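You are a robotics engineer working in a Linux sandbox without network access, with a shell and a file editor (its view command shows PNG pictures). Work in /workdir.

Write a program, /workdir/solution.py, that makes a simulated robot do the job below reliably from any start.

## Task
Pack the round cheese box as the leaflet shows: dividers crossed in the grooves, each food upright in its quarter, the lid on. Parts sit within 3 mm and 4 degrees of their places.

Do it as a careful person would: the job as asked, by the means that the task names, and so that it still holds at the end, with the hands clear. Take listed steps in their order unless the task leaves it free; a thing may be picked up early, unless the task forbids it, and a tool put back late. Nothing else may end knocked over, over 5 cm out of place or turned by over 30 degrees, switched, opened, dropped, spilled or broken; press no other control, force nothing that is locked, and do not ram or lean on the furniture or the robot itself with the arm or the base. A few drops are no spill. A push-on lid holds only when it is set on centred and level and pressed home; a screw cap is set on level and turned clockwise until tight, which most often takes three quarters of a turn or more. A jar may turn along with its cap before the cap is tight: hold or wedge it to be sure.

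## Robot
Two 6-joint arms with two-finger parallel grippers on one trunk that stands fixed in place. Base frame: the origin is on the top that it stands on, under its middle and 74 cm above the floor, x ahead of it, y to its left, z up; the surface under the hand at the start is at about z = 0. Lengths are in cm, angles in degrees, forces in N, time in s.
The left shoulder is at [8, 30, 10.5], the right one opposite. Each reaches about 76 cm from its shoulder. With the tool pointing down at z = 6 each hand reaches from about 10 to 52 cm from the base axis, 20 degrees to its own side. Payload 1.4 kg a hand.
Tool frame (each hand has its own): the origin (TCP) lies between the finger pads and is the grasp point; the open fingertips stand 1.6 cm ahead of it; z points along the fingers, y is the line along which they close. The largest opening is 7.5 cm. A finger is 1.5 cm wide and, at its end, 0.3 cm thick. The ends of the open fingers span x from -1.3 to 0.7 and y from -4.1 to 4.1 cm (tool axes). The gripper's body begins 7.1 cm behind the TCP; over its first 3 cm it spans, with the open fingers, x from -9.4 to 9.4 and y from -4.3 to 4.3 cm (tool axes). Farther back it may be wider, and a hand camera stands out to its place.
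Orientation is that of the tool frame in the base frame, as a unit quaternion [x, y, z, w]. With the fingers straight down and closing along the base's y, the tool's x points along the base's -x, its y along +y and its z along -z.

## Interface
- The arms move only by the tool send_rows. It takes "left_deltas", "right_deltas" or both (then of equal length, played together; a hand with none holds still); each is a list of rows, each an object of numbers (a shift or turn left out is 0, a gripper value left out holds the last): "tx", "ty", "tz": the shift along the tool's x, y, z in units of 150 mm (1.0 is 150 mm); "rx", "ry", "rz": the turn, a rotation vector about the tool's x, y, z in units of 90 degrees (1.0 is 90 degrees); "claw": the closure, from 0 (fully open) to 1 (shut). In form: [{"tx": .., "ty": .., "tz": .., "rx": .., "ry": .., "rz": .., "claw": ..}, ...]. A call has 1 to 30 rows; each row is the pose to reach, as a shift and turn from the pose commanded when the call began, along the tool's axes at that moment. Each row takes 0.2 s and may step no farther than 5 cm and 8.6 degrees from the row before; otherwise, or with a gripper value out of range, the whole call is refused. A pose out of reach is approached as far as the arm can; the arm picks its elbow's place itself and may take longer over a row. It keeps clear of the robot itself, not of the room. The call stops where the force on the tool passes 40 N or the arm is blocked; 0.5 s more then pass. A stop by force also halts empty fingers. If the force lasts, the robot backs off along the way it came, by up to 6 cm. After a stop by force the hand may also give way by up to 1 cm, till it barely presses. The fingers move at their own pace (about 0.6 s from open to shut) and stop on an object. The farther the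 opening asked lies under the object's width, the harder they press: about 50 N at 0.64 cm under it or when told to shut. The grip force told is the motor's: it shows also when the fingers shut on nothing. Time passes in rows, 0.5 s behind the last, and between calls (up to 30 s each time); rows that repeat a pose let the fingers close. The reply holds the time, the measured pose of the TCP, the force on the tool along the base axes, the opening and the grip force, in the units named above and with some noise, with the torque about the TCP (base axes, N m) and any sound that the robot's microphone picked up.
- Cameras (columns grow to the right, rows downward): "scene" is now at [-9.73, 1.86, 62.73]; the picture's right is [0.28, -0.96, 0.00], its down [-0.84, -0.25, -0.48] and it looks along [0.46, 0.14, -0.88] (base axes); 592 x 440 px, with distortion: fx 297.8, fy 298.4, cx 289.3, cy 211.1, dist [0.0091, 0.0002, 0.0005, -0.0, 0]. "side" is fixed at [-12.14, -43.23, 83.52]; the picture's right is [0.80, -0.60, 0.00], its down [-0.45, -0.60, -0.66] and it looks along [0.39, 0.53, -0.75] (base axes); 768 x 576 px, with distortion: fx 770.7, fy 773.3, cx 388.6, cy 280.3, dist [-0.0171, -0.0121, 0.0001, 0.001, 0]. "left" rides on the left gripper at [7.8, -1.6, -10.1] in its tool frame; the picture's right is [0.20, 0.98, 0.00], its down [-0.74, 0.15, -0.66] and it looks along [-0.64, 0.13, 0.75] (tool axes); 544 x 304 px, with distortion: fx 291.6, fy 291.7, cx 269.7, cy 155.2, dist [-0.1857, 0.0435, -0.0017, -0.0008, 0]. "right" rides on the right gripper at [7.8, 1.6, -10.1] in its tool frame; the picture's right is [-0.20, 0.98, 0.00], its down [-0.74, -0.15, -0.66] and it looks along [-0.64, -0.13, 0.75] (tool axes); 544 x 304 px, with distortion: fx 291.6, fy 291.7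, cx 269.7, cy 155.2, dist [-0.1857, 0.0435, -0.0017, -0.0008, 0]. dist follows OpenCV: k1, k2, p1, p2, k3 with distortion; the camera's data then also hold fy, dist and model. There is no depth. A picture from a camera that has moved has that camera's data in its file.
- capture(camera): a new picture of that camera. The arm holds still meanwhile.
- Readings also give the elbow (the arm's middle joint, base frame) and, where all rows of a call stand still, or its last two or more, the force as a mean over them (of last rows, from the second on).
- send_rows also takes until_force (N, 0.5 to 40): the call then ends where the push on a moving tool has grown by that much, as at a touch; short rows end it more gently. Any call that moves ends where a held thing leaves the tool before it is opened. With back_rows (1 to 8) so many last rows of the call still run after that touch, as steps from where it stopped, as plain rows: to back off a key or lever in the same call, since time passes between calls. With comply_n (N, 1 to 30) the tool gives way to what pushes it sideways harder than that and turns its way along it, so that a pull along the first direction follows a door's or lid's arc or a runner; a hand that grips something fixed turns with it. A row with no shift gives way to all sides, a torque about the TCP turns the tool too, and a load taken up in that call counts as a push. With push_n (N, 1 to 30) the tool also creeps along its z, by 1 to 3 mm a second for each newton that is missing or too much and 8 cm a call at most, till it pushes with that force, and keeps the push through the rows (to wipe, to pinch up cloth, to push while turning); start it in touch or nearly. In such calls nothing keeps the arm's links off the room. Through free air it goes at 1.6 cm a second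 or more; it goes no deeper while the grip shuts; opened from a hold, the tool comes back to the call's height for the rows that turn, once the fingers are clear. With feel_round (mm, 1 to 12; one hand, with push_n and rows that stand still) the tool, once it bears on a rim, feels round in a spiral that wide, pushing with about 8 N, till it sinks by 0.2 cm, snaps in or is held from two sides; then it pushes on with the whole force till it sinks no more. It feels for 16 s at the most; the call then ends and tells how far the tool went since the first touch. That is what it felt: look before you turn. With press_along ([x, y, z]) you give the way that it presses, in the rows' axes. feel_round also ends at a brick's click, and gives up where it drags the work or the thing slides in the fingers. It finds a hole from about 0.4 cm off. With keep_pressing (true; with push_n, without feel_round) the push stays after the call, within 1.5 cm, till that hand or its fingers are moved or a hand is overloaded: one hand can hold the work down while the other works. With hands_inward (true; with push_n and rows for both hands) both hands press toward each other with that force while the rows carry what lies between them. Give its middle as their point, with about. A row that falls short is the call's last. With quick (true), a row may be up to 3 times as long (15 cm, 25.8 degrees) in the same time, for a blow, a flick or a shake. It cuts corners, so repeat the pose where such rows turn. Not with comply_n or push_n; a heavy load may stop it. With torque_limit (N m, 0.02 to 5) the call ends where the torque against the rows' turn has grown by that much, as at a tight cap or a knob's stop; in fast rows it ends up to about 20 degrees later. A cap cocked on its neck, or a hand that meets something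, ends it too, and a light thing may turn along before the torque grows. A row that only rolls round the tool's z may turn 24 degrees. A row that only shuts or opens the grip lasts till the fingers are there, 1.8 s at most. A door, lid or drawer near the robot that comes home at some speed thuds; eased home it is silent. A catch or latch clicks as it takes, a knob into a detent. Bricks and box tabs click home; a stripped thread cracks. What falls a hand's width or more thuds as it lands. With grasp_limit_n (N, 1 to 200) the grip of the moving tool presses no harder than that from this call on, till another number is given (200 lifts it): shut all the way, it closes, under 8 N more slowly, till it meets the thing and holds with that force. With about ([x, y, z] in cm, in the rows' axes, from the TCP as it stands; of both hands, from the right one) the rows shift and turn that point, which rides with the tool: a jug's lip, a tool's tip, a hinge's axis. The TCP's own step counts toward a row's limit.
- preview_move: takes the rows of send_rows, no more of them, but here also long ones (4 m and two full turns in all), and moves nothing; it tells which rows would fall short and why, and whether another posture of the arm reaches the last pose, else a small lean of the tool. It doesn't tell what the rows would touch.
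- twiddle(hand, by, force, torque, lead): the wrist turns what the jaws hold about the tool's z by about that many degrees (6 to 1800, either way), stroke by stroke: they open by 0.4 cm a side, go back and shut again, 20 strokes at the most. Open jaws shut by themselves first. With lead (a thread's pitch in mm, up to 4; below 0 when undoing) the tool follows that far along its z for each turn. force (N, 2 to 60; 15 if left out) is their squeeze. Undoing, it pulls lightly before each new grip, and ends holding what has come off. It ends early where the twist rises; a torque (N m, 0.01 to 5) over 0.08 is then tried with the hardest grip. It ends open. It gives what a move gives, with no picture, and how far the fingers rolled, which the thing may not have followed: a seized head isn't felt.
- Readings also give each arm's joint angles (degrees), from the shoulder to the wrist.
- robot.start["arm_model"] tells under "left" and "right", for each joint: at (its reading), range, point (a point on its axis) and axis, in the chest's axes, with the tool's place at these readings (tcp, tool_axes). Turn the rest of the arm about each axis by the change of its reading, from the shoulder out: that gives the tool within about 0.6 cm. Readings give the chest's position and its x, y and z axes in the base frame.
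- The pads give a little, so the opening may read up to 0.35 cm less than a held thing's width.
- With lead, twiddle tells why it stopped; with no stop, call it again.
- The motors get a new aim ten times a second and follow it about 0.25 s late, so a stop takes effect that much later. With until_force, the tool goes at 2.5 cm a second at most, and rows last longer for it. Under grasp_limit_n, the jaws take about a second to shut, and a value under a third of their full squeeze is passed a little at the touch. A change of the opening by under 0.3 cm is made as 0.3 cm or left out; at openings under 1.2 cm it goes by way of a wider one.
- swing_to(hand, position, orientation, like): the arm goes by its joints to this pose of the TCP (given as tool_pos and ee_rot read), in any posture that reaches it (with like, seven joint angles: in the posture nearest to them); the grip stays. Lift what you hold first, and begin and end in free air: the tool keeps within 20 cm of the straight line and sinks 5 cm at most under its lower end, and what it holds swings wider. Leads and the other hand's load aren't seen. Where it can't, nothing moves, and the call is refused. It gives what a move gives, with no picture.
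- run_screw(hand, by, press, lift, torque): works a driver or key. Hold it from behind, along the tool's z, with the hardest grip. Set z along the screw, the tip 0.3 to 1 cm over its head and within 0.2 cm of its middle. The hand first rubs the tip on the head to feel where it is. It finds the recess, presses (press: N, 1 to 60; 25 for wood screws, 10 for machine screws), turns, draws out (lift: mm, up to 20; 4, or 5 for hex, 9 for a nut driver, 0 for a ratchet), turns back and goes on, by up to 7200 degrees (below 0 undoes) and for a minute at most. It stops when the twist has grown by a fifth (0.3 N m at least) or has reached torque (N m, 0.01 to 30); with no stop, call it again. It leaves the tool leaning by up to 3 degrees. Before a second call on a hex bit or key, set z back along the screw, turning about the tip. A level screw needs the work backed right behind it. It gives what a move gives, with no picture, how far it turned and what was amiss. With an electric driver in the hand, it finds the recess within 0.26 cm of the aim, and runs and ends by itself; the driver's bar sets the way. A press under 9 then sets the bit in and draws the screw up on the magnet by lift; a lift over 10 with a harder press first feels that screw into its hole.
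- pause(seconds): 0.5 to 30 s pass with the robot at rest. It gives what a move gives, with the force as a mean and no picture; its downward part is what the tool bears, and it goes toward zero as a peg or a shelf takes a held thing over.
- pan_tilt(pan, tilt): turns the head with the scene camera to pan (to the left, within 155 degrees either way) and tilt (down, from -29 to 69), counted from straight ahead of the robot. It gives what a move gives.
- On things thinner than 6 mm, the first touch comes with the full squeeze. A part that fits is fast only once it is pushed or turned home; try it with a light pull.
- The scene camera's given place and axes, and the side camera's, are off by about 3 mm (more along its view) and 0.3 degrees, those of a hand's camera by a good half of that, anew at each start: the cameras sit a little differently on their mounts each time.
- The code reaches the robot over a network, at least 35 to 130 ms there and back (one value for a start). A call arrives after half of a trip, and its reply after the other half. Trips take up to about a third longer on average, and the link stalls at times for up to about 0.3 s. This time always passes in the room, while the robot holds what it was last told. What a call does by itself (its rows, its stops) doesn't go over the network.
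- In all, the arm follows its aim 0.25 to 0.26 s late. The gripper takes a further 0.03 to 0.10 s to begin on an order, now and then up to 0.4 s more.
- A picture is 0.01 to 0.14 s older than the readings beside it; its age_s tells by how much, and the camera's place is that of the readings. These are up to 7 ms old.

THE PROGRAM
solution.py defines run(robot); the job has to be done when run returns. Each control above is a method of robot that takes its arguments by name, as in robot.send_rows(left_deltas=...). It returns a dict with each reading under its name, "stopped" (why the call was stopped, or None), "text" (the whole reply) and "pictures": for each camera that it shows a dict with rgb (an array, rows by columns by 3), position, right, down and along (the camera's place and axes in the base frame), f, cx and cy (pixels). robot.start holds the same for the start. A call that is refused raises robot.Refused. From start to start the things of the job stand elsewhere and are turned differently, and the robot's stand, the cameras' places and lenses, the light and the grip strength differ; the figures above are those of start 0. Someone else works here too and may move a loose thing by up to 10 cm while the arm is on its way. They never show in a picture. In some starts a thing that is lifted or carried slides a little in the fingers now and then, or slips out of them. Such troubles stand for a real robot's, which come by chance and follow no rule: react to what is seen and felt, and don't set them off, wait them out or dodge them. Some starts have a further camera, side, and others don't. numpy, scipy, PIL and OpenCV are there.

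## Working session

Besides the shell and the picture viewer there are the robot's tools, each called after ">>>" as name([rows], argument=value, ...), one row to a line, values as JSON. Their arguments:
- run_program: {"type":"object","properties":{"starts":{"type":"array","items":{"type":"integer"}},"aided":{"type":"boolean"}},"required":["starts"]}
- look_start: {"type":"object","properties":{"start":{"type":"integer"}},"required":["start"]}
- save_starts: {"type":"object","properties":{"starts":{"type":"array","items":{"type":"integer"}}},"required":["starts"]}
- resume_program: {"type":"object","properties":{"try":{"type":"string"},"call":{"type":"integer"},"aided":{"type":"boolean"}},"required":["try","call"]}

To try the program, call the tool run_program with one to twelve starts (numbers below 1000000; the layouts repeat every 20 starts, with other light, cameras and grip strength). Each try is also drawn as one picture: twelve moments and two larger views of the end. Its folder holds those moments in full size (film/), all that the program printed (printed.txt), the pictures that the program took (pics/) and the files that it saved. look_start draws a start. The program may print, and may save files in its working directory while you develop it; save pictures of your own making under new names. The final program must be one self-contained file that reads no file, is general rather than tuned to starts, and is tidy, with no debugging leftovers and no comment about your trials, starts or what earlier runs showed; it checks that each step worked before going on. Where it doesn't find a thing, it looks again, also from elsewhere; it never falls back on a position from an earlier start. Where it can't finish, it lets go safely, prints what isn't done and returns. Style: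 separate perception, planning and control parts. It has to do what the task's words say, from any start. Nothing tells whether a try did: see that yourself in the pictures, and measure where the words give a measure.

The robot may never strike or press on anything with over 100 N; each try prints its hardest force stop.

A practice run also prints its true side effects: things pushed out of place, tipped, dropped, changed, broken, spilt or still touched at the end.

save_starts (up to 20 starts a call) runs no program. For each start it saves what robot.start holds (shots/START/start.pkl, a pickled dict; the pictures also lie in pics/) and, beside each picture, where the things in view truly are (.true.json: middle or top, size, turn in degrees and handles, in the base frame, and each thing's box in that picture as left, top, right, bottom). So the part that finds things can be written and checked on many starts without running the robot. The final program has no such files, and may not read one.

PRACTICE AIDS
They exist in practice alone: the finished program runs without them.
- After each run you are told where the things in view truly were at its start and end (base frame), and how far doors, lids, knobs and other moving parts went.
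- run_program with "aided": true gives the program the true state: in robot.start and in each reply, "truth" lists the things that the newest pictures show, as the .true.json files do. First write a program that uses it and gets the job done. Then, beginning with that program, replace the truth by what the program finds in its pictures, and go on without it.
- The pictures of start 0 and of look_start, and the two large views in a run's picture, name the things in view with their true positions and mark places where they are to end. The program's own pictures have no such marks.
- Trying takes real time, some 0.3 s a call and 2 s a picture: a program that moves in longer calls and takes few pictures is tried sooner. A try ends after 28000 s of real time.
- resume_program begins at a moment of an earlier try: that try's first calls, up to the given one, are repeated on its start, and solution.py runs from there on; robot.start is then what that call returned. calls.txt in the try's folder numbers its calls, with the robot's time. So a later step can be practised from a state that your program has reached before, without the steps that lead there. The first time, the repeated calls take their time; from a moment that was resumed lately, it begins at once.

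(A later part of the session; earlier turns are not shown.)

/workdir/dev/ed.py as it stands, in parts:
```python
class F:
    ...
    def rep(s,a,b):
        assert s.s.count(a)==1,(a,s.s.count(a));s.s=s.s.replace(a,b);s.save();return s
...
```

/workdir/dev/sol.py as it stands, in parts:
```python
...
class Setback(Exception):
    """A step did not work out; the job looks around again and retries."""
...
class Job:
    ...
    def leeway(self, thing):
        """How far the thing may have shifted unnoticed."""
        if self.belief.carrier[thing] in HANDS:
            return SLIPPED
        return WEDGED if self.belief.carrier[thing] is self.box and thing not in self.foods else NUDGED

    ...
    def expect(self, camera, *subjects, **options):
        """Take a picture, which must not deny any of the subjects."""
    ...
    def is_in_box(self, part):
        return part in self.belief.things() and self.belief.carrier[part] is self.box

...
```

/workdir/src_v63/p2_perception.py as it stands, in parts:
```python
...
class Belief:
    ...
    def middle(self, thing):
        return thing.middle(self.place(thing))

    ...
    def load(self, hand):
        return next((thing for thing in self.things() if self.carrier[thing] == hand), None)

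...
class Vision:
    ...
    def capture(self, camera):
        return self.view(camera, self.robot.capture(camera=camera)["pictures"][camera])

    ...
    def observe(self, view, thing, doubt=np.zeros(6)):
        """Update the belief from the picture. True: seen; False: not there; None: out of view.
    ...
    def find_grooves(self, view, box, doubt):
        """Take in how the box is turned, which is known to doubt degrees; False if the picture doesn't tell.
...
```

```bash
cd /workdir; sed -n 236,380p src/p2_perception.py; grep -n "grooves_known" src/*.py; cat dev/ed.py
```

```text
# ======================================================================================

FREE = np.inf
NUDGED = np.array([0.5, 0.5, 0, 0, 0, 2])        # how far a resting thing may have been pushed, in level axes
WEDGED = np.array([0.03, 0.03, 0.3, 1, 1, 0.2])  # how far a divider or the lid may stand proud of its seat
SLIPPED = np.array([0.2, 0, 0.6, 0, 5, 0])       # how far a held thing may have slid, in the tool's axes


class Belief:
    """An extended Kalman filter over the things' poses and the errors of the arms and cameras.

    The arms' readings are off by degrees, so each picture of a thing also calibrates the arm
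    that took it. A thing's pose is kept relative to its carrier: the table (None), the box or
    a hand. Methods that take x work on a stack of states, which gives their derivatives.
    """

    PLAY = np.array([0.08, 0.08, 0.1, 0.15, 0.25, 0.25])  # joint errors that change as the arm moves

    def __init__(self, start, linkages):
        self.linkages = linkages
        self.mean, self.cov, self.slots = np.zeros(0), np.zeros((0, 0)), {}
        self.carrier, self.anchor, self.lost, self.dropped = {}, {}, set(), set()
        self.lost_at = {}  # where each thing was when it was lost, until it is held again
        self.trays, self.racks = [], []
        self.table_end = find_table_end(View("right", start["pictures"]["right"]))
        self.reading = {hand: read_tool(start, hand) for hand in HANDS}
        self.opening = {hand: start[hand + "_grip_width"] for hand in HANDS}
        self.head = read_camera(start["pictures"]["scene"])
        self.reset("scene", [0.3, 0.3, 0.5, 0.3, 0.3, 0.3])
        for hand in HANDS:
            self.reset((hand, "offset"), [1, 1, 1.2, 2, 3, 3.5])
            self.reset((hand, "flex"), [0.01, 0.1, 0.15, 0.4, 0.6, 0.3], [0, 0.1, 0.2, 0.6, 1, 0.5])
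            self.reset((hand, "play"), self.PLAY)
            self.reset((hand, "shift"), [1, 1, 1])
            self.reset((hand, "mount"), [0.17, 0.17, 0.2, 0.2, 0.2, 0.2])

    @contextmanager
    def supposing(self):
        """Whatever is changed within this block is undone at its end."""
        saved = {name: copy(value) for name, value in vars(self).items()}
        try:
            yield
        finally:
            vars(self).update(saved)

    def reset(self, key, sigma, mean=0.0):
        if key not in self.slots:
            self.slots[key] = slice(len(self.mean), len(self.mean) + len(sigma))
            self.mean, self.cov = np.pad(self.mean, (0, len(sigma))), np.pad(self.cov, (0, len(sigma)))
        slot = self.slots[key]
        self.mean[slot], self.cov[slot], self.cov[:, slot] = mean, 0, 0
        self.loosen(key, sigma)

    def loosen(self, key, sigma):
        self.cov[self.slots[key], self.slots[key]] += np.diag(np.square(sigma))

    def spread(self, thing, sigma):
        """As a covariance in the thing's frame, errors given in the axes of its hand, or else in level axes."""
        T = self.place(thing)
        if self.carrier[thing] in HANDS:
            frame = invert(T) @ self.tool(self.carrier[thing])
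        else:
            frame = invert(T) @ pose(p=thing.middle(T))
        root = untwist(frame @ twist(1e-3 * np.diag(sigma)) @ invert(frame)) / 1e-3
        return root.T @ root

    def unsettle(self, thing, sigma):
        self.cov[self.slots[thing], self.slots[thing]] += self.spread(thing, sigma)

    def value(self, key, x):
        return (self.mean if x is None else x)[..., self.slots[key]]

    def note_reading(self, hand, reading):
        step = untwist(invert(self.reading[hand]) @ reading)
        kept = np.exp(-(np.linalg.norm(step[:3]) + np.linalg.norm(step[3:]) / 3) / 12)
        slot = self.slots[hand, "play"]
        self.mean[slot] *= kept
        self.cov[slot] *= kept
        self.cov[:, slot] *= kept
        self.loosen((hand, "play"), self.PLAY * np.sqrt(1 - kept ** 2))
        self.reading[hand] = reading

    def tool(self, hand, x=None, reading=None):
        """The true pose of the tool."""
        T = self.reading[hand] if reading is None else reading
        errors = (self.value((hand, "offset"), x) + self.value((hand, "play"), x)
                  + self.value((hand, "flex"), x) * self.linkages[hand].gravity(T))
        return pose(p=self.value((hand, "shift"), x)) @ self.linkages[hand].turned(T, errors)

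    def reading_for(self, hand, target, rounds=4):
        """What the arm reads when its tool truly is at the target."""
        reading = target
        for _ in range(rounds):
            reading = reading @ invert(self.tool(hand, reading=reading)) @ target
        return reading

    def camera(self, name, x=None):
        if name == "scene":
            return self.head @ twist(self.value("scene", x))
        return self.tool(name, x) @ self.linkages[name].mount @ twist(self.value((name, "mount"), x))

    def place(self, item, x=None):
        """The true pose of the table (None), a hand or a thing."""
        if item is None:
            return np.eye(4)
        if item in HANDS:
            return self.tool(item, x)
        return self.place(self.carrier[item], x) @ self.anchor[item] @ twist(self.value(item, x))

    def middle(self, thing):
        return thing.middle(self.place(thing))

    def relative(self, item, to, x=None):
        return invert(self.place(to, x)) @ self.place(item, x)

    def seen_by(self, camera, thing):
        """The thing's pose in the camera's frame, as a function of x."""
        return lambda x: invert(self.camera(camera, x)) @ self.place(thing, x)

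    def things(self):
        """The things whose places are known."""
        return [thing for thing, carrier in self.carrier.items() if not {thing, carrier} & self.lost]

    def load(self, hand):
        return next((thing for thing in self.things() if self.carrier[thing] == hand), None)

    def distance(self, points, ignore=()):
        """From the points to the nearest thing, or to the table."""
        return np.minimum.reduce([points[..., 2] + 0.3] + [thing.distance(apply(invert(self.place(thing)), points))
                                                           for thing in self.things() if thing not in ignore])

    def put(self, thing, T, sigma, carrier=None):
        """Begin anew with the thing at the pose T on its carrier."""
        self.anchor[thing], self.carrier[thing] = T, carrier
        self.reset(thing, sigma)
        self.lost.discard(thing)

    def forget(self, thing):
        """The thing, and so what it carries, has to be searched for."""
        if self.carrier.get(thing) in HANDS:
            self.hand_over(thing, None)
            self.dropped.add(thing)
        self.lost_at.setdefault(thing, self.middle(thing))
        self.lost.add(thing)

src/p1_models.py:269:        self.grooves_known = False
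src/p1_models.py:300:        return np.vstack(rows + [self.groove_edges(eye)] * self.grooves_known)
src/p2_perception.py:667:        belief, box.grooves_known = self.belief, False
src/p2_perception.py:683:            box.grooves_known = True
src/p2_perception.py:684:        return box.grooves_known
src/p5_job.py:103:            self.box.grooves_known = False
class F:
    def __init__(s,n):
        import glob
        s.p=glob.glob(f'/workdir/src/p{n}*.py')[0] if isinstance(n,int) else n;s.s=open(s.p).read()
    def rep(s,a,b):
        assert s.s.count(a)==1,(a,s.s.count(a));s.s=s.s.replace(a,b);s.save();return s
    def between(s,a,b,new):
        assert s.s.count(a)==1,(a,s.s.count(a))
        i=s.s.index(a);j=s.s.index(b,i+1) if b else len(s.s);s.s=s.s[:i]+new+s.s[j:];s.save();return s
    def save(s): open(s.p,'w').write(s.s)
```

```bash
cd /workdir; for r in runs/031_start*; do echo $r $(grep -c "obs box FAIL" $r/dev.txt) $(grep "obs box ok" $r/dev.txt | awk '{for(i=1;i<=NF;i++) if($i ~ /^yaw/) y[++k]=substr($i,4); d=y[k-1]-y[k]; if (NR>3 && (d>3||d<-3)) n++} END{print "big yaw errs:", n+0, "of", NR}'); done; cat dev/harness.py | head -150
```

```text
runs/031_start220 0 big yaw errs: 0 of 57
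runs/031_start221 0 big yaw errs: 0 of 58
runs/031_start222 0 big yaw errs: 0 of 55
runs/031_start223 1 big yaw errs: 44 of 81
runs/031_start224 0 big yaw errs: 0 of 76
runs/031_start225 3 big yaw errs: 30 of 68
runs/031_start226 0 big yaw errs: 0 of 57
runs/031_start227 0 big yaw errs: 1 of 57
runs/031_start228 0 big yaw errs: 0 of 56
runs/031_start229 0 big yaw errs: 0 of 57
runs/031_start230 0 big yaw errs: 0 of 65
runs/031_start231 3 big yaw errs: 0 of 60
# ---------------- dev harness (not part of the final program)
import pickle, time, traceback, functools
TN={'box':'round cheese box','divider with its notch up':'notched divider A','divider with its notch down':'notched divider B','cheddar':'waxed cheddar truckle','crackers':'cracker stack','goat cheese':'herb goat cheese','jar':'fig chutney jar','lid':'round box lid','leaflet':'picnic cheese box leaflet'}
def _sn(t): return {'divider with its notch up':'A','divider with its notch down':'B','goat cheese':'goat'}.get(t.name,t.name)
def _v(a,d=2): return '['+' '.join('%.*f'%(d,x) for x in a)+']'
def _T(T):
    return _v(T[:3,3])+'y%.1f p%.1f r%.1f'%tool_angles(T)
class _Dev:
    f=None;log=[];job=None;npic=0;im=None;truth={};depth=0;t=0;ncall=0
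def _L(*a):
    print(' '*_Dev.depth+' '.join(map(str,a)),file=_Dev.f,flush=True)
class _Robot:
    def __init__(s,r):
        s.r=r;s.start=r.start;s.Refused=r.Refused;_Dev.log.append(('start',{},r.start));s.note(r.start)
    def note(s,o):
        _Dev.t=o.get('time',_Dev.t)
        if o.get('truth'):
            for x in o['truth']['things'] if isinstance(o['truth'],dict) else o['truth']:
                n=x['name']
                if n=='notched divider': n+=' A' if x['tilt']<90 else ' B'
                _Dev.truth[n]=x
    def __getattr__(s,n):
        f=getattr(s.r,n)
        def g(**k):
            _Dev.ncall+=1
            try: o=f(**k)
            except s.Refused as e:
                _L('REFUSED',n,e);raise
            _Dev.log.append((n,k,o));s.note(o)
            if n=='send_rows':
                h='left' if 'left_deltas' in k else 'right';rows=k[h+'_deltas']
                extra=[l for l in o['text'].split('\n') if any(w in l for w in ('sound','heard','reach','short','thud','click'))]
                _L('#%d t%.0f'%(_Dev.ncall,o['time']),h[0],len(rows),'rows',{a:b for a,b in k.items() if 'deltas' not in a} or '',rows[0].get('claw',''),'rd',_T(read_tool(o,h)),'F',_v(o[h+'_wrist_force'],0),'w',o[h+'_grip_width'],o[h+'_finger_force'],o['stopped'] or '',extra or '')
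            return o
        return g
def _flush():
    if _Dev.im is not None: cv2.imwrite('v%03d.jpg'%_Dev.npic,_Dev.im,[1,92]);_Dev.im=None
def _wrap(cls,name,after=None):
    f=getattr(cls,name)
    @functools.wraps(f)
    def g(s,*a,**k):
        _L('>',name,*[_sn(x) if isinstance(x,Thing) else x if isinstance(x,(str,float,int)) else _T(x) if getattr(x,'shape',0)==(4,4) else '%s %s'%(x.hand,_T(x.grip)) if isinstance(x,Grasp) else '' for x in a])
        _Dev.depth+=1
        try: r=f(s,*a,**k)
        except Setback as e:
            if not hasattr(e,'told'): e.told=1;_L('SETBACK',e)
            raise
        finally: _Dev.depth-=1
        if after: after(s,r,*a)
        return r
    setattr(cls,name,g)
_view=Vision.view
def _view2(s,c,p):
    _flush();_Dev.npic+=1;v=_view(s,c,p);im=p['rgb'][...,::-1].copy();im[v.free==0]=im[v.free==0]//4*3
    _Dev.im=cv2.resize(im,None,fx=1.5,fy=1.5,interpolation=cv2.INTER_CUBIC);_L('PIC',_Dev.npic,c,'#%d'%_Dev.ncall);return v
Vision.view=_view2
_run=Search.run
def _run2(s,*a):
    _Dev.fit=(s,_run(s,*a));return _Dev.fit[1]
Search.run=_run2
def _true(t):
    x=_Dev.truth.get(TN[t.name])
    return x and (np.array(x['centre']),x['yaw'],x['tilt'])
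def _rel(t):
    j=_Dev.job;B=j.belief
    if j.box not in B.carrier or t is j.leaflet or t not in B.carrier: return ''
    T=B.relative(t,j.box) if t is not j.box else B.place(t);c=apply(T,Z[None]*t.height/2)[0];s='est %s tilt%.1f'%(_v(c),tilt_of(T))+(' yaw%.1f'%heading(T[:,0]) if t.symmetry or t is j.box else '')
    a,b=_true(t),_true(j.box)
    if a and b:
        if t is j.box: s+=' TRUE %s yaw%s'%(_v(a[0],1),a[1])
        else: s+=' err %s tilt%s'%(_v(c-(a[0]-b[0]*(1,1,0))@B.place(j.box)[:3,:3]),a[2])
    return s
_obs=Vision.observe
def _obs2(s,view,thing,doubt=np.zeros(6)):
    _Dev.fit=(None,None);r=_obs(s,view,thing,doubt);se,f=_Dev.fit
    if f is not None:
        e=se.model(f.pose)[0];q=view.project(f.pose,e[:,:3]);q=q[view.shows(q)]
        for a in q: cv2.circle(_Dev.im,tuple(np.round((a+.5)*1.5-.5).astype(int)),0 if r else 1,(0,255,0) if r else (0,0,255),-1)
        off=untwist(invert(se.expected)@f.pose)
        if doubt.any() or not r: _L('  obs',_sn(thing),'ok' if r else 'FAIL','n%d q%.2f c%.2f'%(f.edges_seen,f.edges_found,f.colour),'off',_v(off[:3]),_v(off[3:],1),_rel(thing))
    elif doubt.any(): _L('  obs',_sn(thing),'out of view')
    return r
Vision.observe=_obs2
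def _found(name,k):
    f=getattr(Vision,name)
    def g(s,*a):
        r=f(s,*a);thing=a[1];view=a[0]
        if r:
            e=s.search(view,thing);q=view.project(e.expected,e.model(e.expected)[0][:,:3])
            for a in q[view.shows(q)]: cv2.circle(_Dev.im,tuple(np.round((a+.5)*1.5-.5).astype(int)),0,(255,0,255),-1)
        _L('  '+name.upper(),_sn(thing),r and _v(s.belief.middle(thing))+_v(s.belief.place(thing)[:3,2]),r and _rel(thing));return r
    setattr(Vision,name,g)
_found('discover',0);_found('adopt',0)
_lo=Vision.locate
def _lo2(s,views,part,spots):
    T=_lo(s,views,part,spots)
    _L('  LOCATE',_sn(part),T is not None and _v(part.middle(T))+_v(T[:3,2])+' %.2f'%s.agreement(views,part,T,np.eye(4),.04));return T
Vision.locate=_lo2
_rt=Planner.route
def _rt2(s,hand,a,b,step):
    t0=time.process_time();T=_rt(s,hand,a,b,step);sh=s.shortfall(hand,np.concatenate([a[None],T]))
    if sh>.15 or time.process_time()-t0>.4: _L('ROUTE short %.2f cpu %.1f'%(sh,time.process_time()-t0))
    return T
Planner.route=_rt2
for _n in ('travel','slide','open','close','push','back_off'): _wrap(Arm,_n)
_wrap(Arm,'settle',lambda s,r,T,*a:_L('  settled',_v(s.pose[:3,3]-T[:3,3]),_v(untwist(invert(T)@s.pose)[3:],1)))
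for _n in [n for n in vars(Job) if callable(getattr(Job,n)) and n not in ('__init__','look','expect','middle','tool_over','goal','misfit','run','is_packed','rest','face','missing','stands_loose','fits','seat','turn_for','vantages','check_hold','lift','is_in_box','transfer','holder','is_held_well','lid_is_on','find','next_part','leeway','read','way_in')]:
    _wrap(Job,_n,(lambda s,r,p,*a:(_L('PACKED',_sn(p),_v(s.misfit(p)),_rel(p)),_Dev.sum.append('%s %.2f/%.2f/%.1f'%(_sn(p)[:2],*s.misfit(p))))) if _n=='pack' else None)
def run(robot):
    _Dev.f=open('dev.txt','w');_Dev.log=[];_Dev.sum=[];_Dev.joint=[];_Dev.npic=_Dev.ncall=_Dev.depth=0;_Dev.truth={};t0=time.process_time()
    try:
        _Dev.job=Job(_Robot(robot));_Dev.job.run()
    except Exception:
        _L(traceback.format_exc());print(traceback.format_exc()[-120:])
    finally:
        _flush();B=_Dev.job.belief
        for k in B.slots:
            if isinstance(k,tuple): _L(k,_v(B.value(k,None)))
        print(' '.join(_Dev.sum),'t%.0f cpu%.0f pics%d calls%d'%(_Dev.t,time.process_time()-t0,_Dev.npic,_Dev.ncall))
        pickle.dump(_Dev.log,open('log.pkl','wb'))
```

```bash
cd /workdir; grep -n -B3 -A3 "obs box FAIL" runs/031_start231/dev.txt | cut -c1-175; echo; grep -n -B2 -A2 "obs box FAIL" runs/031_start225/dev.txt | cut -c1-175 | tail -14; echo; grep -n "obs box ok" runs/031_start227/dev.txt | cut -c1-175 | head -12; sed -n 255,330p src/p1_models.py
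```

```text
39-  > travel [28.72 11.51 11.55]y105.5 p20.0 r0.0
40-   #10 t33 r 11 rows  0.0 rd [28.25 11.19 12.43]y103.1 p23.3 r1.6 F [1 3 1] w 7.5 0.1  
41-  PIC 4 right #11
42:    obs box FAIL n324 q0.10 c0.74 off [0.03 0.99 -0.24] [0.2 -0.5 -0.7] est [27.68 17.46 2.80] tilt0.0 yaw-93.9 TRUE [20.8 12.1 2.8] yaw-95.0
43:    obs box FAIL n318 q0.16 c0.89 off [1.27 2.06 -0.01] [0.0 -0.1 -13.9] est [27.68 17.46 2.80] tilt0.0 yaw-93.9 TRUE [20.8 12.1 2.8] yaw-95.0
44-  SETBACK the box is not where it was expected
45-> work
46- > withdraw
--
48-  > travel [30.00 -30.00 30.00]y0.0 p50.0 r0.0
49-   #12 t40 r 27 rows   rd [30.05 -30.00 30.05]y-4.2 p51.3 r5.6 F [2 -0 1] w 7.5 0.1  
50-  PIC 5 scene #13
51:    obs box FAIL n408 q0.17 c0.58 off [-1.34 -0.85 0.16] [-0.0 -0.0 2.2] est [27.68 17.46 2.80] tilt0.0 yaw-93.9 TRUE [20.8 12.1 2.8] yaw-95.0
52-    obs box ok n407 q0.68 c0.84 off [-0.01 -0.03 -0.21] [-0.1 -0.1 -0.2] est [20.98 12.40 2.80] tilt0.0 yaw-93.9 TRUE [20.8 12.1 2.8] yaw-95.0
53-    DISCOVER box [20.98 12.40 2.80][0.00 0.00 1.00] est [20.98 12.40 2.80] tilt0.0 yaw-93.9 TRUE [20.8 12.1 2.8] yaw-95.0
54- > calibrate right

43-    obs box ok n327 q0.64 c0.93 off [1.85 8.09 -0.24] [0.1 -0.4 -7.7] est [40.46 6.05 2.80] tilt0.0 yaw-109.9 TRUE [40.8 6.2 2.8] yaw-101.0
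44-  > travel [33.03 6.09 11.62]y6.4 p25.0 r0.0
--
922-     #293 t648 l 19 rows  0.0 rd [27.67 40.34 14.39]y-53.5 p11.9 r0.3 F [1 0 0] w 7.51 0.0  
923-    PIC 103 left #294
924:      obs box FAIL n188 q0.28 c0.71 off [-0.04 -0.07 -0.11] [-0.1 0.1 -0.0] est [40.71 6.49 2.76] tilt0.2 yaw-104.5 TRUE [40.9 6.3 2.8] yaw-101.0
925-      obs A FAIL n16 q0.28 cnan off [-0.00 -0.02 -0.03] [-0.0 0.0 -0.0] est [-0.12 0.03 2.71] tilt0.1 yaw-0.0 err [-0.02 0.07 0.01] tilt0
926-      obs crackers FAIL n41 q0.33 c0.50 off [0.00 -0.01 -0.01] [0.0 -0.0 -0.0] est [-3.20 3.16 2.54] tilt0.1 err [0.25 0.24 -0.07] tilt0
--
993-     #320 t695 l 16 rows {'until_force': 20}  rd [40.40 6.48 7.90]y-48.2 p23.4 r-1.2 F [-0 1 15] w 2.48 34.2  
994-    PIC 115 left #321
995:      obs box FAIL n31 q0.00 cnan off [0.00 0.00 0.00] [0.0 0.0 0.0] est [40.61 6.44 2.76] tilt0.2 yaw-104.2 TRUE [40.9 6.3 2.8] yaw-101.0
996-      obs lid ok n201 q0.85 c0.64 off [-0.09 -0.02 0.02] [-0.3 2.4 0.0] est [0.08 0.06 6.31] tilt0.3 err [0.06 0.18 -0.09] tilt0
997-   > leave_lid

14:    obs box ok n315 q0.75 c0.85 off [-0.00 0.01 -0.31] [-0.2 -0.1 -0.0] est [28.23 30.92 2.80] tilt0.0 yaw-90.0 TRUE [27.7 30.7 2.8] yaw-101.0
37:    obs box ok n251 q0.90 c0.92 off [-1.03 -1.14 0.11] [-0.7 2.0 0.7] est [27.95 30.73 2.80] tilt0.0 yaw-90.0 TRUE [27.7 30.7 2.8] yaw-101.0
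39:    obs box ok n365 q0.88 c0.91 off [-0.02 -0.00 -0.01] [0.0 0.0 -0.2] est [27.95 30.73 2.80] tilt0.0 yaw-103.6 TRUE [27.7 30.7 2.8] yaw-101.0
43:    obs box ok n341 q0.82 c0.91 off [0.14 0.14 -0.19] [-0.2 0.1 -0.2] est [27.95 30.72 2.80] tilt0.0 yaw-104.6 TRUE [27.7 30.7 2.8] yaw-101.0
47:    obs box ok n328 q0.89 c0.92 off [0.03 -0.12 0.20] [0.3 0.3 0.1] est [27.91 30.72 2.80] tilt0.0 yaw-101.2 TRUE [27.7 30.7 2.8] yaw-101.0
56:    obs box ok n212 q0.93 c0.92 off [0.70 -1.16 -1.31] [-3.4 -1.1 -0.5] est [27.95 30.78 2.80] tilt0.0 yaw-101.2 TRUE [27.7 30.7 2.8] yaw-101.0
58:    obs box ok n308 q0.95 c0.92 off [0.00 -0.00 0.00] [-0.0 -0.0 0.1] est [27.95 30.78 2.80] tilt0.0 yaw-101.2 TRUE [27.7 30.7 2.8] yaw-101.0
62:    obs box ok n259 q0.91 c0.90 off [-0.14 0.03 0.00] [-0.1 0.2 0.1] est [27.99 30.80 2.79] tilt0.0 yaw-101.1 TRUE [27.7 30.7 2.8] yaw-101.0
66:    obs box ok n294 q0.90 c0.87 off [0.01 0.17 0.09] [0.2 -0.1 0.4] est [27.98 30.80 2.79] tilt0.0 yaw-101.0 TRUE [27.7 30.7 2.8] yaw-101.0
102:      obs box ok n230 q0.89 c0.88 off [-0.21 -0.11 0.03] [0.1 -0.0 0.1] est [28.01 30.81 2.79] tilt0.1 yaw-101.1 TRUE [27.7 30.7 2.8] yaw-101.0
105:     obs box ok n353 q0.64 c0.83 off [0.01 0.09 -0.20] [-0.1 -0.1 0.3] est [28.01 30.80 2.79] tilt0.1 yaw-101.0 TRUE [27.7 30.7 2.8] yaw-101.0
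111:      obs box ok n354 q0.63 c0.83 off [-0.02 0.08 -0.18] [-0.1 -0.1 0.2] est [28.01 30.79 2.79] tilt0.1 yaw-101.0 TRUE [27.7 30.7 2.8] yaw-101.0
        return T[..., :3, 3] + self.height / 2 * T[..., :3, 2]

    def wobble(self):
        """Shifts and turns about its middle that each move its outline by about 1 cm."""
        arms = np.cross(np.eye(3)[:, None], self.hull() - self.height / 2 * Z)
        return np.r_[1, 1, 1, np.degrees(0.9 / np.linalg.norm(arms, axis=-1).max(1))]


class Box(Thing):
    name, radius, height = "box", 8.7, 5.6
    bore, floor, rib_radius, rib_top = 8.33, 0.5, 7.54, 4.8
    band = (-0.8, -0.38, -0.04, 0.5, 0.22, 0.18)

    def __init__(self):
        self.grooves_known = False
        self.filled = set()  # headings of the pairs of grooves that hold a divider

    def shows_inside(self, eye, edges):
        points = edges[:, :3]
        at_rim = points + (eye - points) * ((self.height - points[:, 2]) / (eye[2] - points[:, 2]))[:, None]
        return edges[np.hypot(at_rim[:, 0], at_rim[:, 1]) < self.bore - 0.2]

    def groove_edges(self, eye):
        """The ribs beside the empty grooves, and the tops of the dividers in the others."""
        rows = [np.zeros((0, 12))]
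        for yaw in (0, 90, 180, 270):
            out = level(yaw)
            for side in (np.cross(Z, out), np.cross(out, Z)):
                if yaw % 180 in self.filled:
                    top = side * Divider.width / 2 + (self.floor + Divider.height) * Z
                    rows.append(line_edges(top + 0.8 * out, top + 7.4 * out, 14, -side,
                                           BRIGHTER if side @ eye > 1 else ANY))
                elif out @ eye < 5.5:
                    for offset, across in ((0.264, side), (0.70, -side)):
                        foot = out * self.rib_radius + side * offset
                        rows.append(line_edges(foot + Z, foot + 4.1 * Z, 12, across, BRIGHTER))
        return self.shows_inside(eye, np.vstack(rows))

    def edges(self, eye):
        out = spokes(120)
        far, near, floor = out[out @ eye < 6], out[out @ eye > 11], out[::2][out[::2] @ eye < 5]
        rows = [ring_edges(far, self.bore, self.height, far, BRIGHTER),
                ring_edges(out, self.radius, self.height, out, ANY),
                ring_edges(near, 8.75, 1.226, Z, GREENER), ring_edges(near, 8.75, 3.309, -Z, GREENER),
                self.shows_inside(eye, ring_edges(floor, self.bore, 0.42, -floor, BRIGHTER))]
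        return np.vstack(rows + [self.groove_edges(eye)] * self.grooves_known)

    def patches(self, eye):
        return np.vstack([patches_at(facing(spokes(24), eye, 8.75) * 8.75 + 2.27 * Z, self.band),
                          patches_at(spokes(12) * 8.52 + self.height * Z, (0.1, 0, 0, 0.5, 0.08, 0.12))])

    def distance(self, points):
        ribs = np.stack([np.abs(points[..., :2]).max(-1), np.abs(points[..., :2]).min(-1), points[..., 2]], -1)
        return np.minimum.reduce([drum_distance(points, self.radius, 0, self.height, self.bore),
                                  drum_distance(points, self.radius, 0, self.floor),
                                  block_distance(ribs, (8.0, 0, 2.4), (0.45, 0.7, 2.4))])


class Leaflet(Thing):
    """The leaflet's foot runs along x, and it leans back towards y."""

    name, radius, height, symmetry = "leaflet", 21.0, 26.5, 360
    slope = about(-X, 29)
    paper = (0.2, -0.1, -0.18, 0.25, 0.04, 0.05)

    def edges(self, eye):
        up, half = self.slope[:, 2], self.radius * X
        return np.vstack([line_edges(0.4 * up - half, 0.4 * up + half, 40, up, (0.4, -0.45, -0.8))]
                         + [line_edges(s * half + up, s * half + 12 * up, 12, s * X, ANY) for s in (-1, 1)])

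    def patches(self, eye):
        row = np.outer(np.linspace(-19.5, 19.5, 10), X)
        return np.vstack([patches_at(row + 2.2 * self.slope[:, 2], self.paper),
                          patches_at(row[::3] - 1.5 * Y, WOOD),
                          patches_at(np.outer((-23, 23), X) + Y, WOOD)])
```

```bash
cd /workdir/dev; python - <<'E'
from ed import F
f=F(5)
f.rep('''        self.calibrated = set()  # hands that have had a good look at the box
''','''        self.calibrated = set()  # hands that have had a good look at the box
        self.aligned_at = None   # where the box stood when its grooves were found
''')
f.rep('''                seen[thing] = self.vision.observe(view, thing, 3 * self.leeway(thing)) or False
        return [seen[thing] for thing in subjects]
''','''                seen[thing] = self.vision.observe(view, thing, 3 * self.leeway(thing)) or False
        if self.aligned_at is not None and np.linalg.norm(belief.middle(self.box) - self.aligned_at) > MOVED:
            self.doubt_grooves()
            raise Setback("the box has been moved")
        return [seen[thing] for thing in subjects]

    def doubt_grooves(self):
        """A box that has been moved may have been turned too, so its grooves have to be found anew."""
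        self.box.grooves_known, self.aligned_at = False, None
        self.calibrated.clear()
''')
f.rep('''            self.box.grooves_known = False
            self.calibrated.clear()

    def survey''','''            self.doubt_grooves()

    def survey''')
f.rep('''                aligned = aligned or self.vision.find_grooves(self.vision.capture(hand), self.box, doubt)
                self.expect(hand, self.box)
''','''                if not aligned and self.vision.find_grooves(self.vision.capture(hand), self.box, doubt):
                    aligned, self.aligned_at = True, self.belief.middle(self.box)
                self.expect(hand, self.box)
''')
f.rep('''            if hand not in self.calibrated and not self.belief.load(hand):
''','''            if not (hand in self.calibrated or self.belief.load(hand) or self.is_in_box(self.lid)):
''')
f=F(2)
f.rep('''FREE = np.inf
''','''FREE = np.inf
MOVED = 2.0  # a thing that is seen farther than this from its place has been moved
''')
f.rep("np.linalg.norm(self.belief.middle(food) - before) > 1)","np.linalg.norm(self.belief.middle(food) - before) > MOVED)")
E
sed -n 232,245p ../src/p2_perception.py; python build.py harness
```

```text
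# ======================================================================================
# Perception: the belief about where everything truly is
# ======================================================================================

FREE = np.inf
MOVED = 2.0  # a thing that is seen farther than this from its place has been moved
NUDGED = np.array([0.5, 0.5, 0, 0, 0, 2])        # how far a resting thing may have been pushed, in level axes
WEDGED = np.array([0.03, 0.03, 0.3, 1, 1, 0.2])  # how far a divider or the lid may stand proud of its seat
SLIPPED = np.array([0.2, 0, 0.6, 0, 5, 0])       # how far a held thing may have slid, in the tool's axes


class Belief:
```

```bash
cd /workdir/dev; python - <<'E'
from ed import F
f=F(5)
f.rep("        self.aligned_at = None   # where the box stood when its grooves were found\n","        self.box_place = None    # where the box stood when it was last found\n")
f.rep("        if self.aligned_at is not None and np.linalg.norm(belief.middle(self.box) - self.aligned_at) > MOVED:\n","        if np.linalg.norm(belief.middle(self.box) - self.box_place) > MOVED:\n")
f.rep('''        """A box that has been moved may have been turned too, so its grooves have to be found anew."""
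        self.box.grooves_known, self.aligned_at = False, None
''','''        """The box is in a new place and may have been turned too, so its grooves have to be found anew."""
        self.box.grooves_known, self.box_place = False, self.belief.middle(self.box)
''')
f.rep('''                if not aligned and self.vision.find_grooves(self.vision.capture(hand), self.box, doubt):
                    aligned, self.aligned_at = True, self.belief.middle(self.box)
''','''                aligned = aligned or self.vision.find_grooves(self.vision.capture(hand), self.box, doubt)
''')
E
diff ../src_v63/p5_job.py ../src/p5_job.py; python build.py harness
```

```text
19a20
>         self.box_place = None    # where the box stood when it was last found
39a41,43
>         if np.linalg.norm(belief.middle(self.box) - self.box_place) > MOVED:
>             self.doubt_grooves()
>             raise Setback("the box has been moved")
41a46,50
>     def doubt_grooves(self):
>         """The box is in a new place and may have been turned too, so its grooves have to be found anew."""
>         self.box.grooves_known, self.box_place = False, self.belief.middle(self.box)
>         self.calibrated.clear()
> 
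103,104c112
<             self.box.grooves_known = False
<             self.calibrated.clear()
---
>             self.doubt_grooves()
494c502
<             if hand not in self.calibrated and not self.belief.load(hand):
---
>             if not (hand in self.calibrated or self.belief.load(hand) or self.is_in_box(self.lid)):
```

>>> run_program(starts=[223,225], aided=true)

```text
start 223: the program ran to its end; ended at 465 s after 240 calls; force stops 0; side effects: none; picture: runs/032_start223/film.png
truly, at the start (base frame, cm): round cheese box middle [30.7, 10.2, 2.8], turned -94.0 degrees; notched divider middle [39.7, -17.1, 2.6], turned -91.0 degrees; notched divider middle [44.2, -17.2, 2.6], turned -91.0 degrees; waxed cheddar truckle middle [23.4, -21.8, 2.3], turned -91.0 degrees; cracker stack middle [23.6, -11.8, 2.5], turned -91.0 degrees; herb goat cheese middle [32.1, -22.0, 2.2], turned -91.0 degrees; fig chutney jar middle [32.3, -12.0, 2.6], turned -91.0 degrees; round box lid middle [33.1, 34.8, 2.4], turned -88.0 degrees; lid tray middle [33.1, 34.8, 0.6], turned -88.0 degrees; picnic tray middle [33.0, -17.0, 1.0], turned -91.0 degrees; picnic cheese box leaflet middle [59.8, 11.6, 13.3], turned -90.0 degrees
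truly, at the end (base frame, cm): round cheese box middle [30.8, 10.6, 2.8], turned -94.0 degrees; notched divider middle [30.9, 10.7, 2.7], turned -94.0 degrees; notched divider middle [30.9, 10.6, 2.7], turned 176.0 degrees; waxed cheddar truckle middle [34.0, 7.1, 2.4], turned -16.0 degrees; cracker stack middle [34.3, 13.6, 2.6], turned 15.0 degrees; herb goat cheese middle [27.9, 13.9, 2.3], turned -30.0 degrees; fig chutney jar middle [27.5, 7.6, 2.7], turned -78.0 degrees; round box lid middle [30.9, 10.6, 6.4], turned -133.0 degrees; picnic tray middle [33.0, -17.0, 1.0], turned -91.0 degrees; green napkin middle [22.9, 79.6, 2.0], its own corners [[13.5, 75.9, 0.1], [18.8, 86.7, 0.1], [20.7, 83.2, 2.9], [32.3, 69.1, 0.1]], 25% lying open
A 0.00/-0.00/0.0 B 0.00/-0.00/0.0 ch 0.04/0.01/0.0 cr 0.06/0.00/0.0 go 0.11/-0.00/0.0 ja 0.07/0.00/0.0 li 0.16/0.00/0.5 t465 cpu63 pics91 calls240

start 225: the program ran to its end; ended at 559 s after 267 calls; force stops 0; side effects: none; picture: runs/032_start225/film.png
truly, at the start (base frame, cm): round cheese box middle [33.3, 9.4, 2.8], turned -100.0 degrees; notched divider middle [40.2, -14.5, 2.6], turned -85.0 degrees; notched divider middle [44.6, -14.1, 2.6], turned -85.0 degrees; waxed cheddar truckle middle [24.4, -20.8, 2.3], turned -85.0 degrees; cracker stack middle [23.6, -10.8, 2.5], turned -85.0 degrees; herb goat cheese middle [33.1, -20.1, 2.2], turned -85.0 degrees; fig chutney jar middle [32.3, -10.1, 2.6], turned -85.0 degrees; round box lid middle [33.3, 36.2, 2.4], turned -95.0 degrees; lid tray middle [33.3, 36.2, 0.6], turned -95.0 degrees; picnic tray middle [33.5, -15.0, 1.0], turned -85.0 degrees; picnic cheese box leaflet middle [61.9, 10.2, 13.3], turned -91.0 degrees
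truly, at the end (base frame, cm): round cheese box middle [33.3, 9.4, 2.8], turned -100.0 degrees; notched divider middle [33.4, 9.4, 2.7], turned -100.0 degrees; notched divider middle [33.4, 9.4, 2.7], turned 170.0 degrees; waxed cheddar truckle middle [35.9, 5.6, 2.4], turned -98.0 degrees; cracker stack middle [37.1, 12.1, 2.6], turned 16.0 degrees; herb goat cheese middle [30.7, 13.2, 2.3], turned -28.0 degrees; fig chutney jar middle [29.5, 6.8, 2.7], turned -92.0 degrees; round box lid middle [33.4, 9.4, 6.4], turned -141.0 degrees; picnic tray middle [33.5, -15.0, 1.0], turned -85.0 degrees; green napkin middle [22.9, 79.6, 2.0], its own corners [[13.5, 75.9, 0.1], [18.8, 86.7, 0.1], [20.7, 83.2, 2.9], [32.3, 69.1, 0.1]], 25% lying open
A 0.00/0.00/0.0 B 0.00/0.00/0.0 ch 0.09/0.00/0.0 cr 0.07/0.00/0.0 go 0.04/0.01/0.0 ja 0.16/0.01/0.0 ja 0.02/0.00/0.0 li 0.07/0.03/0.4 t559 cpu72 pics96 calls267
```

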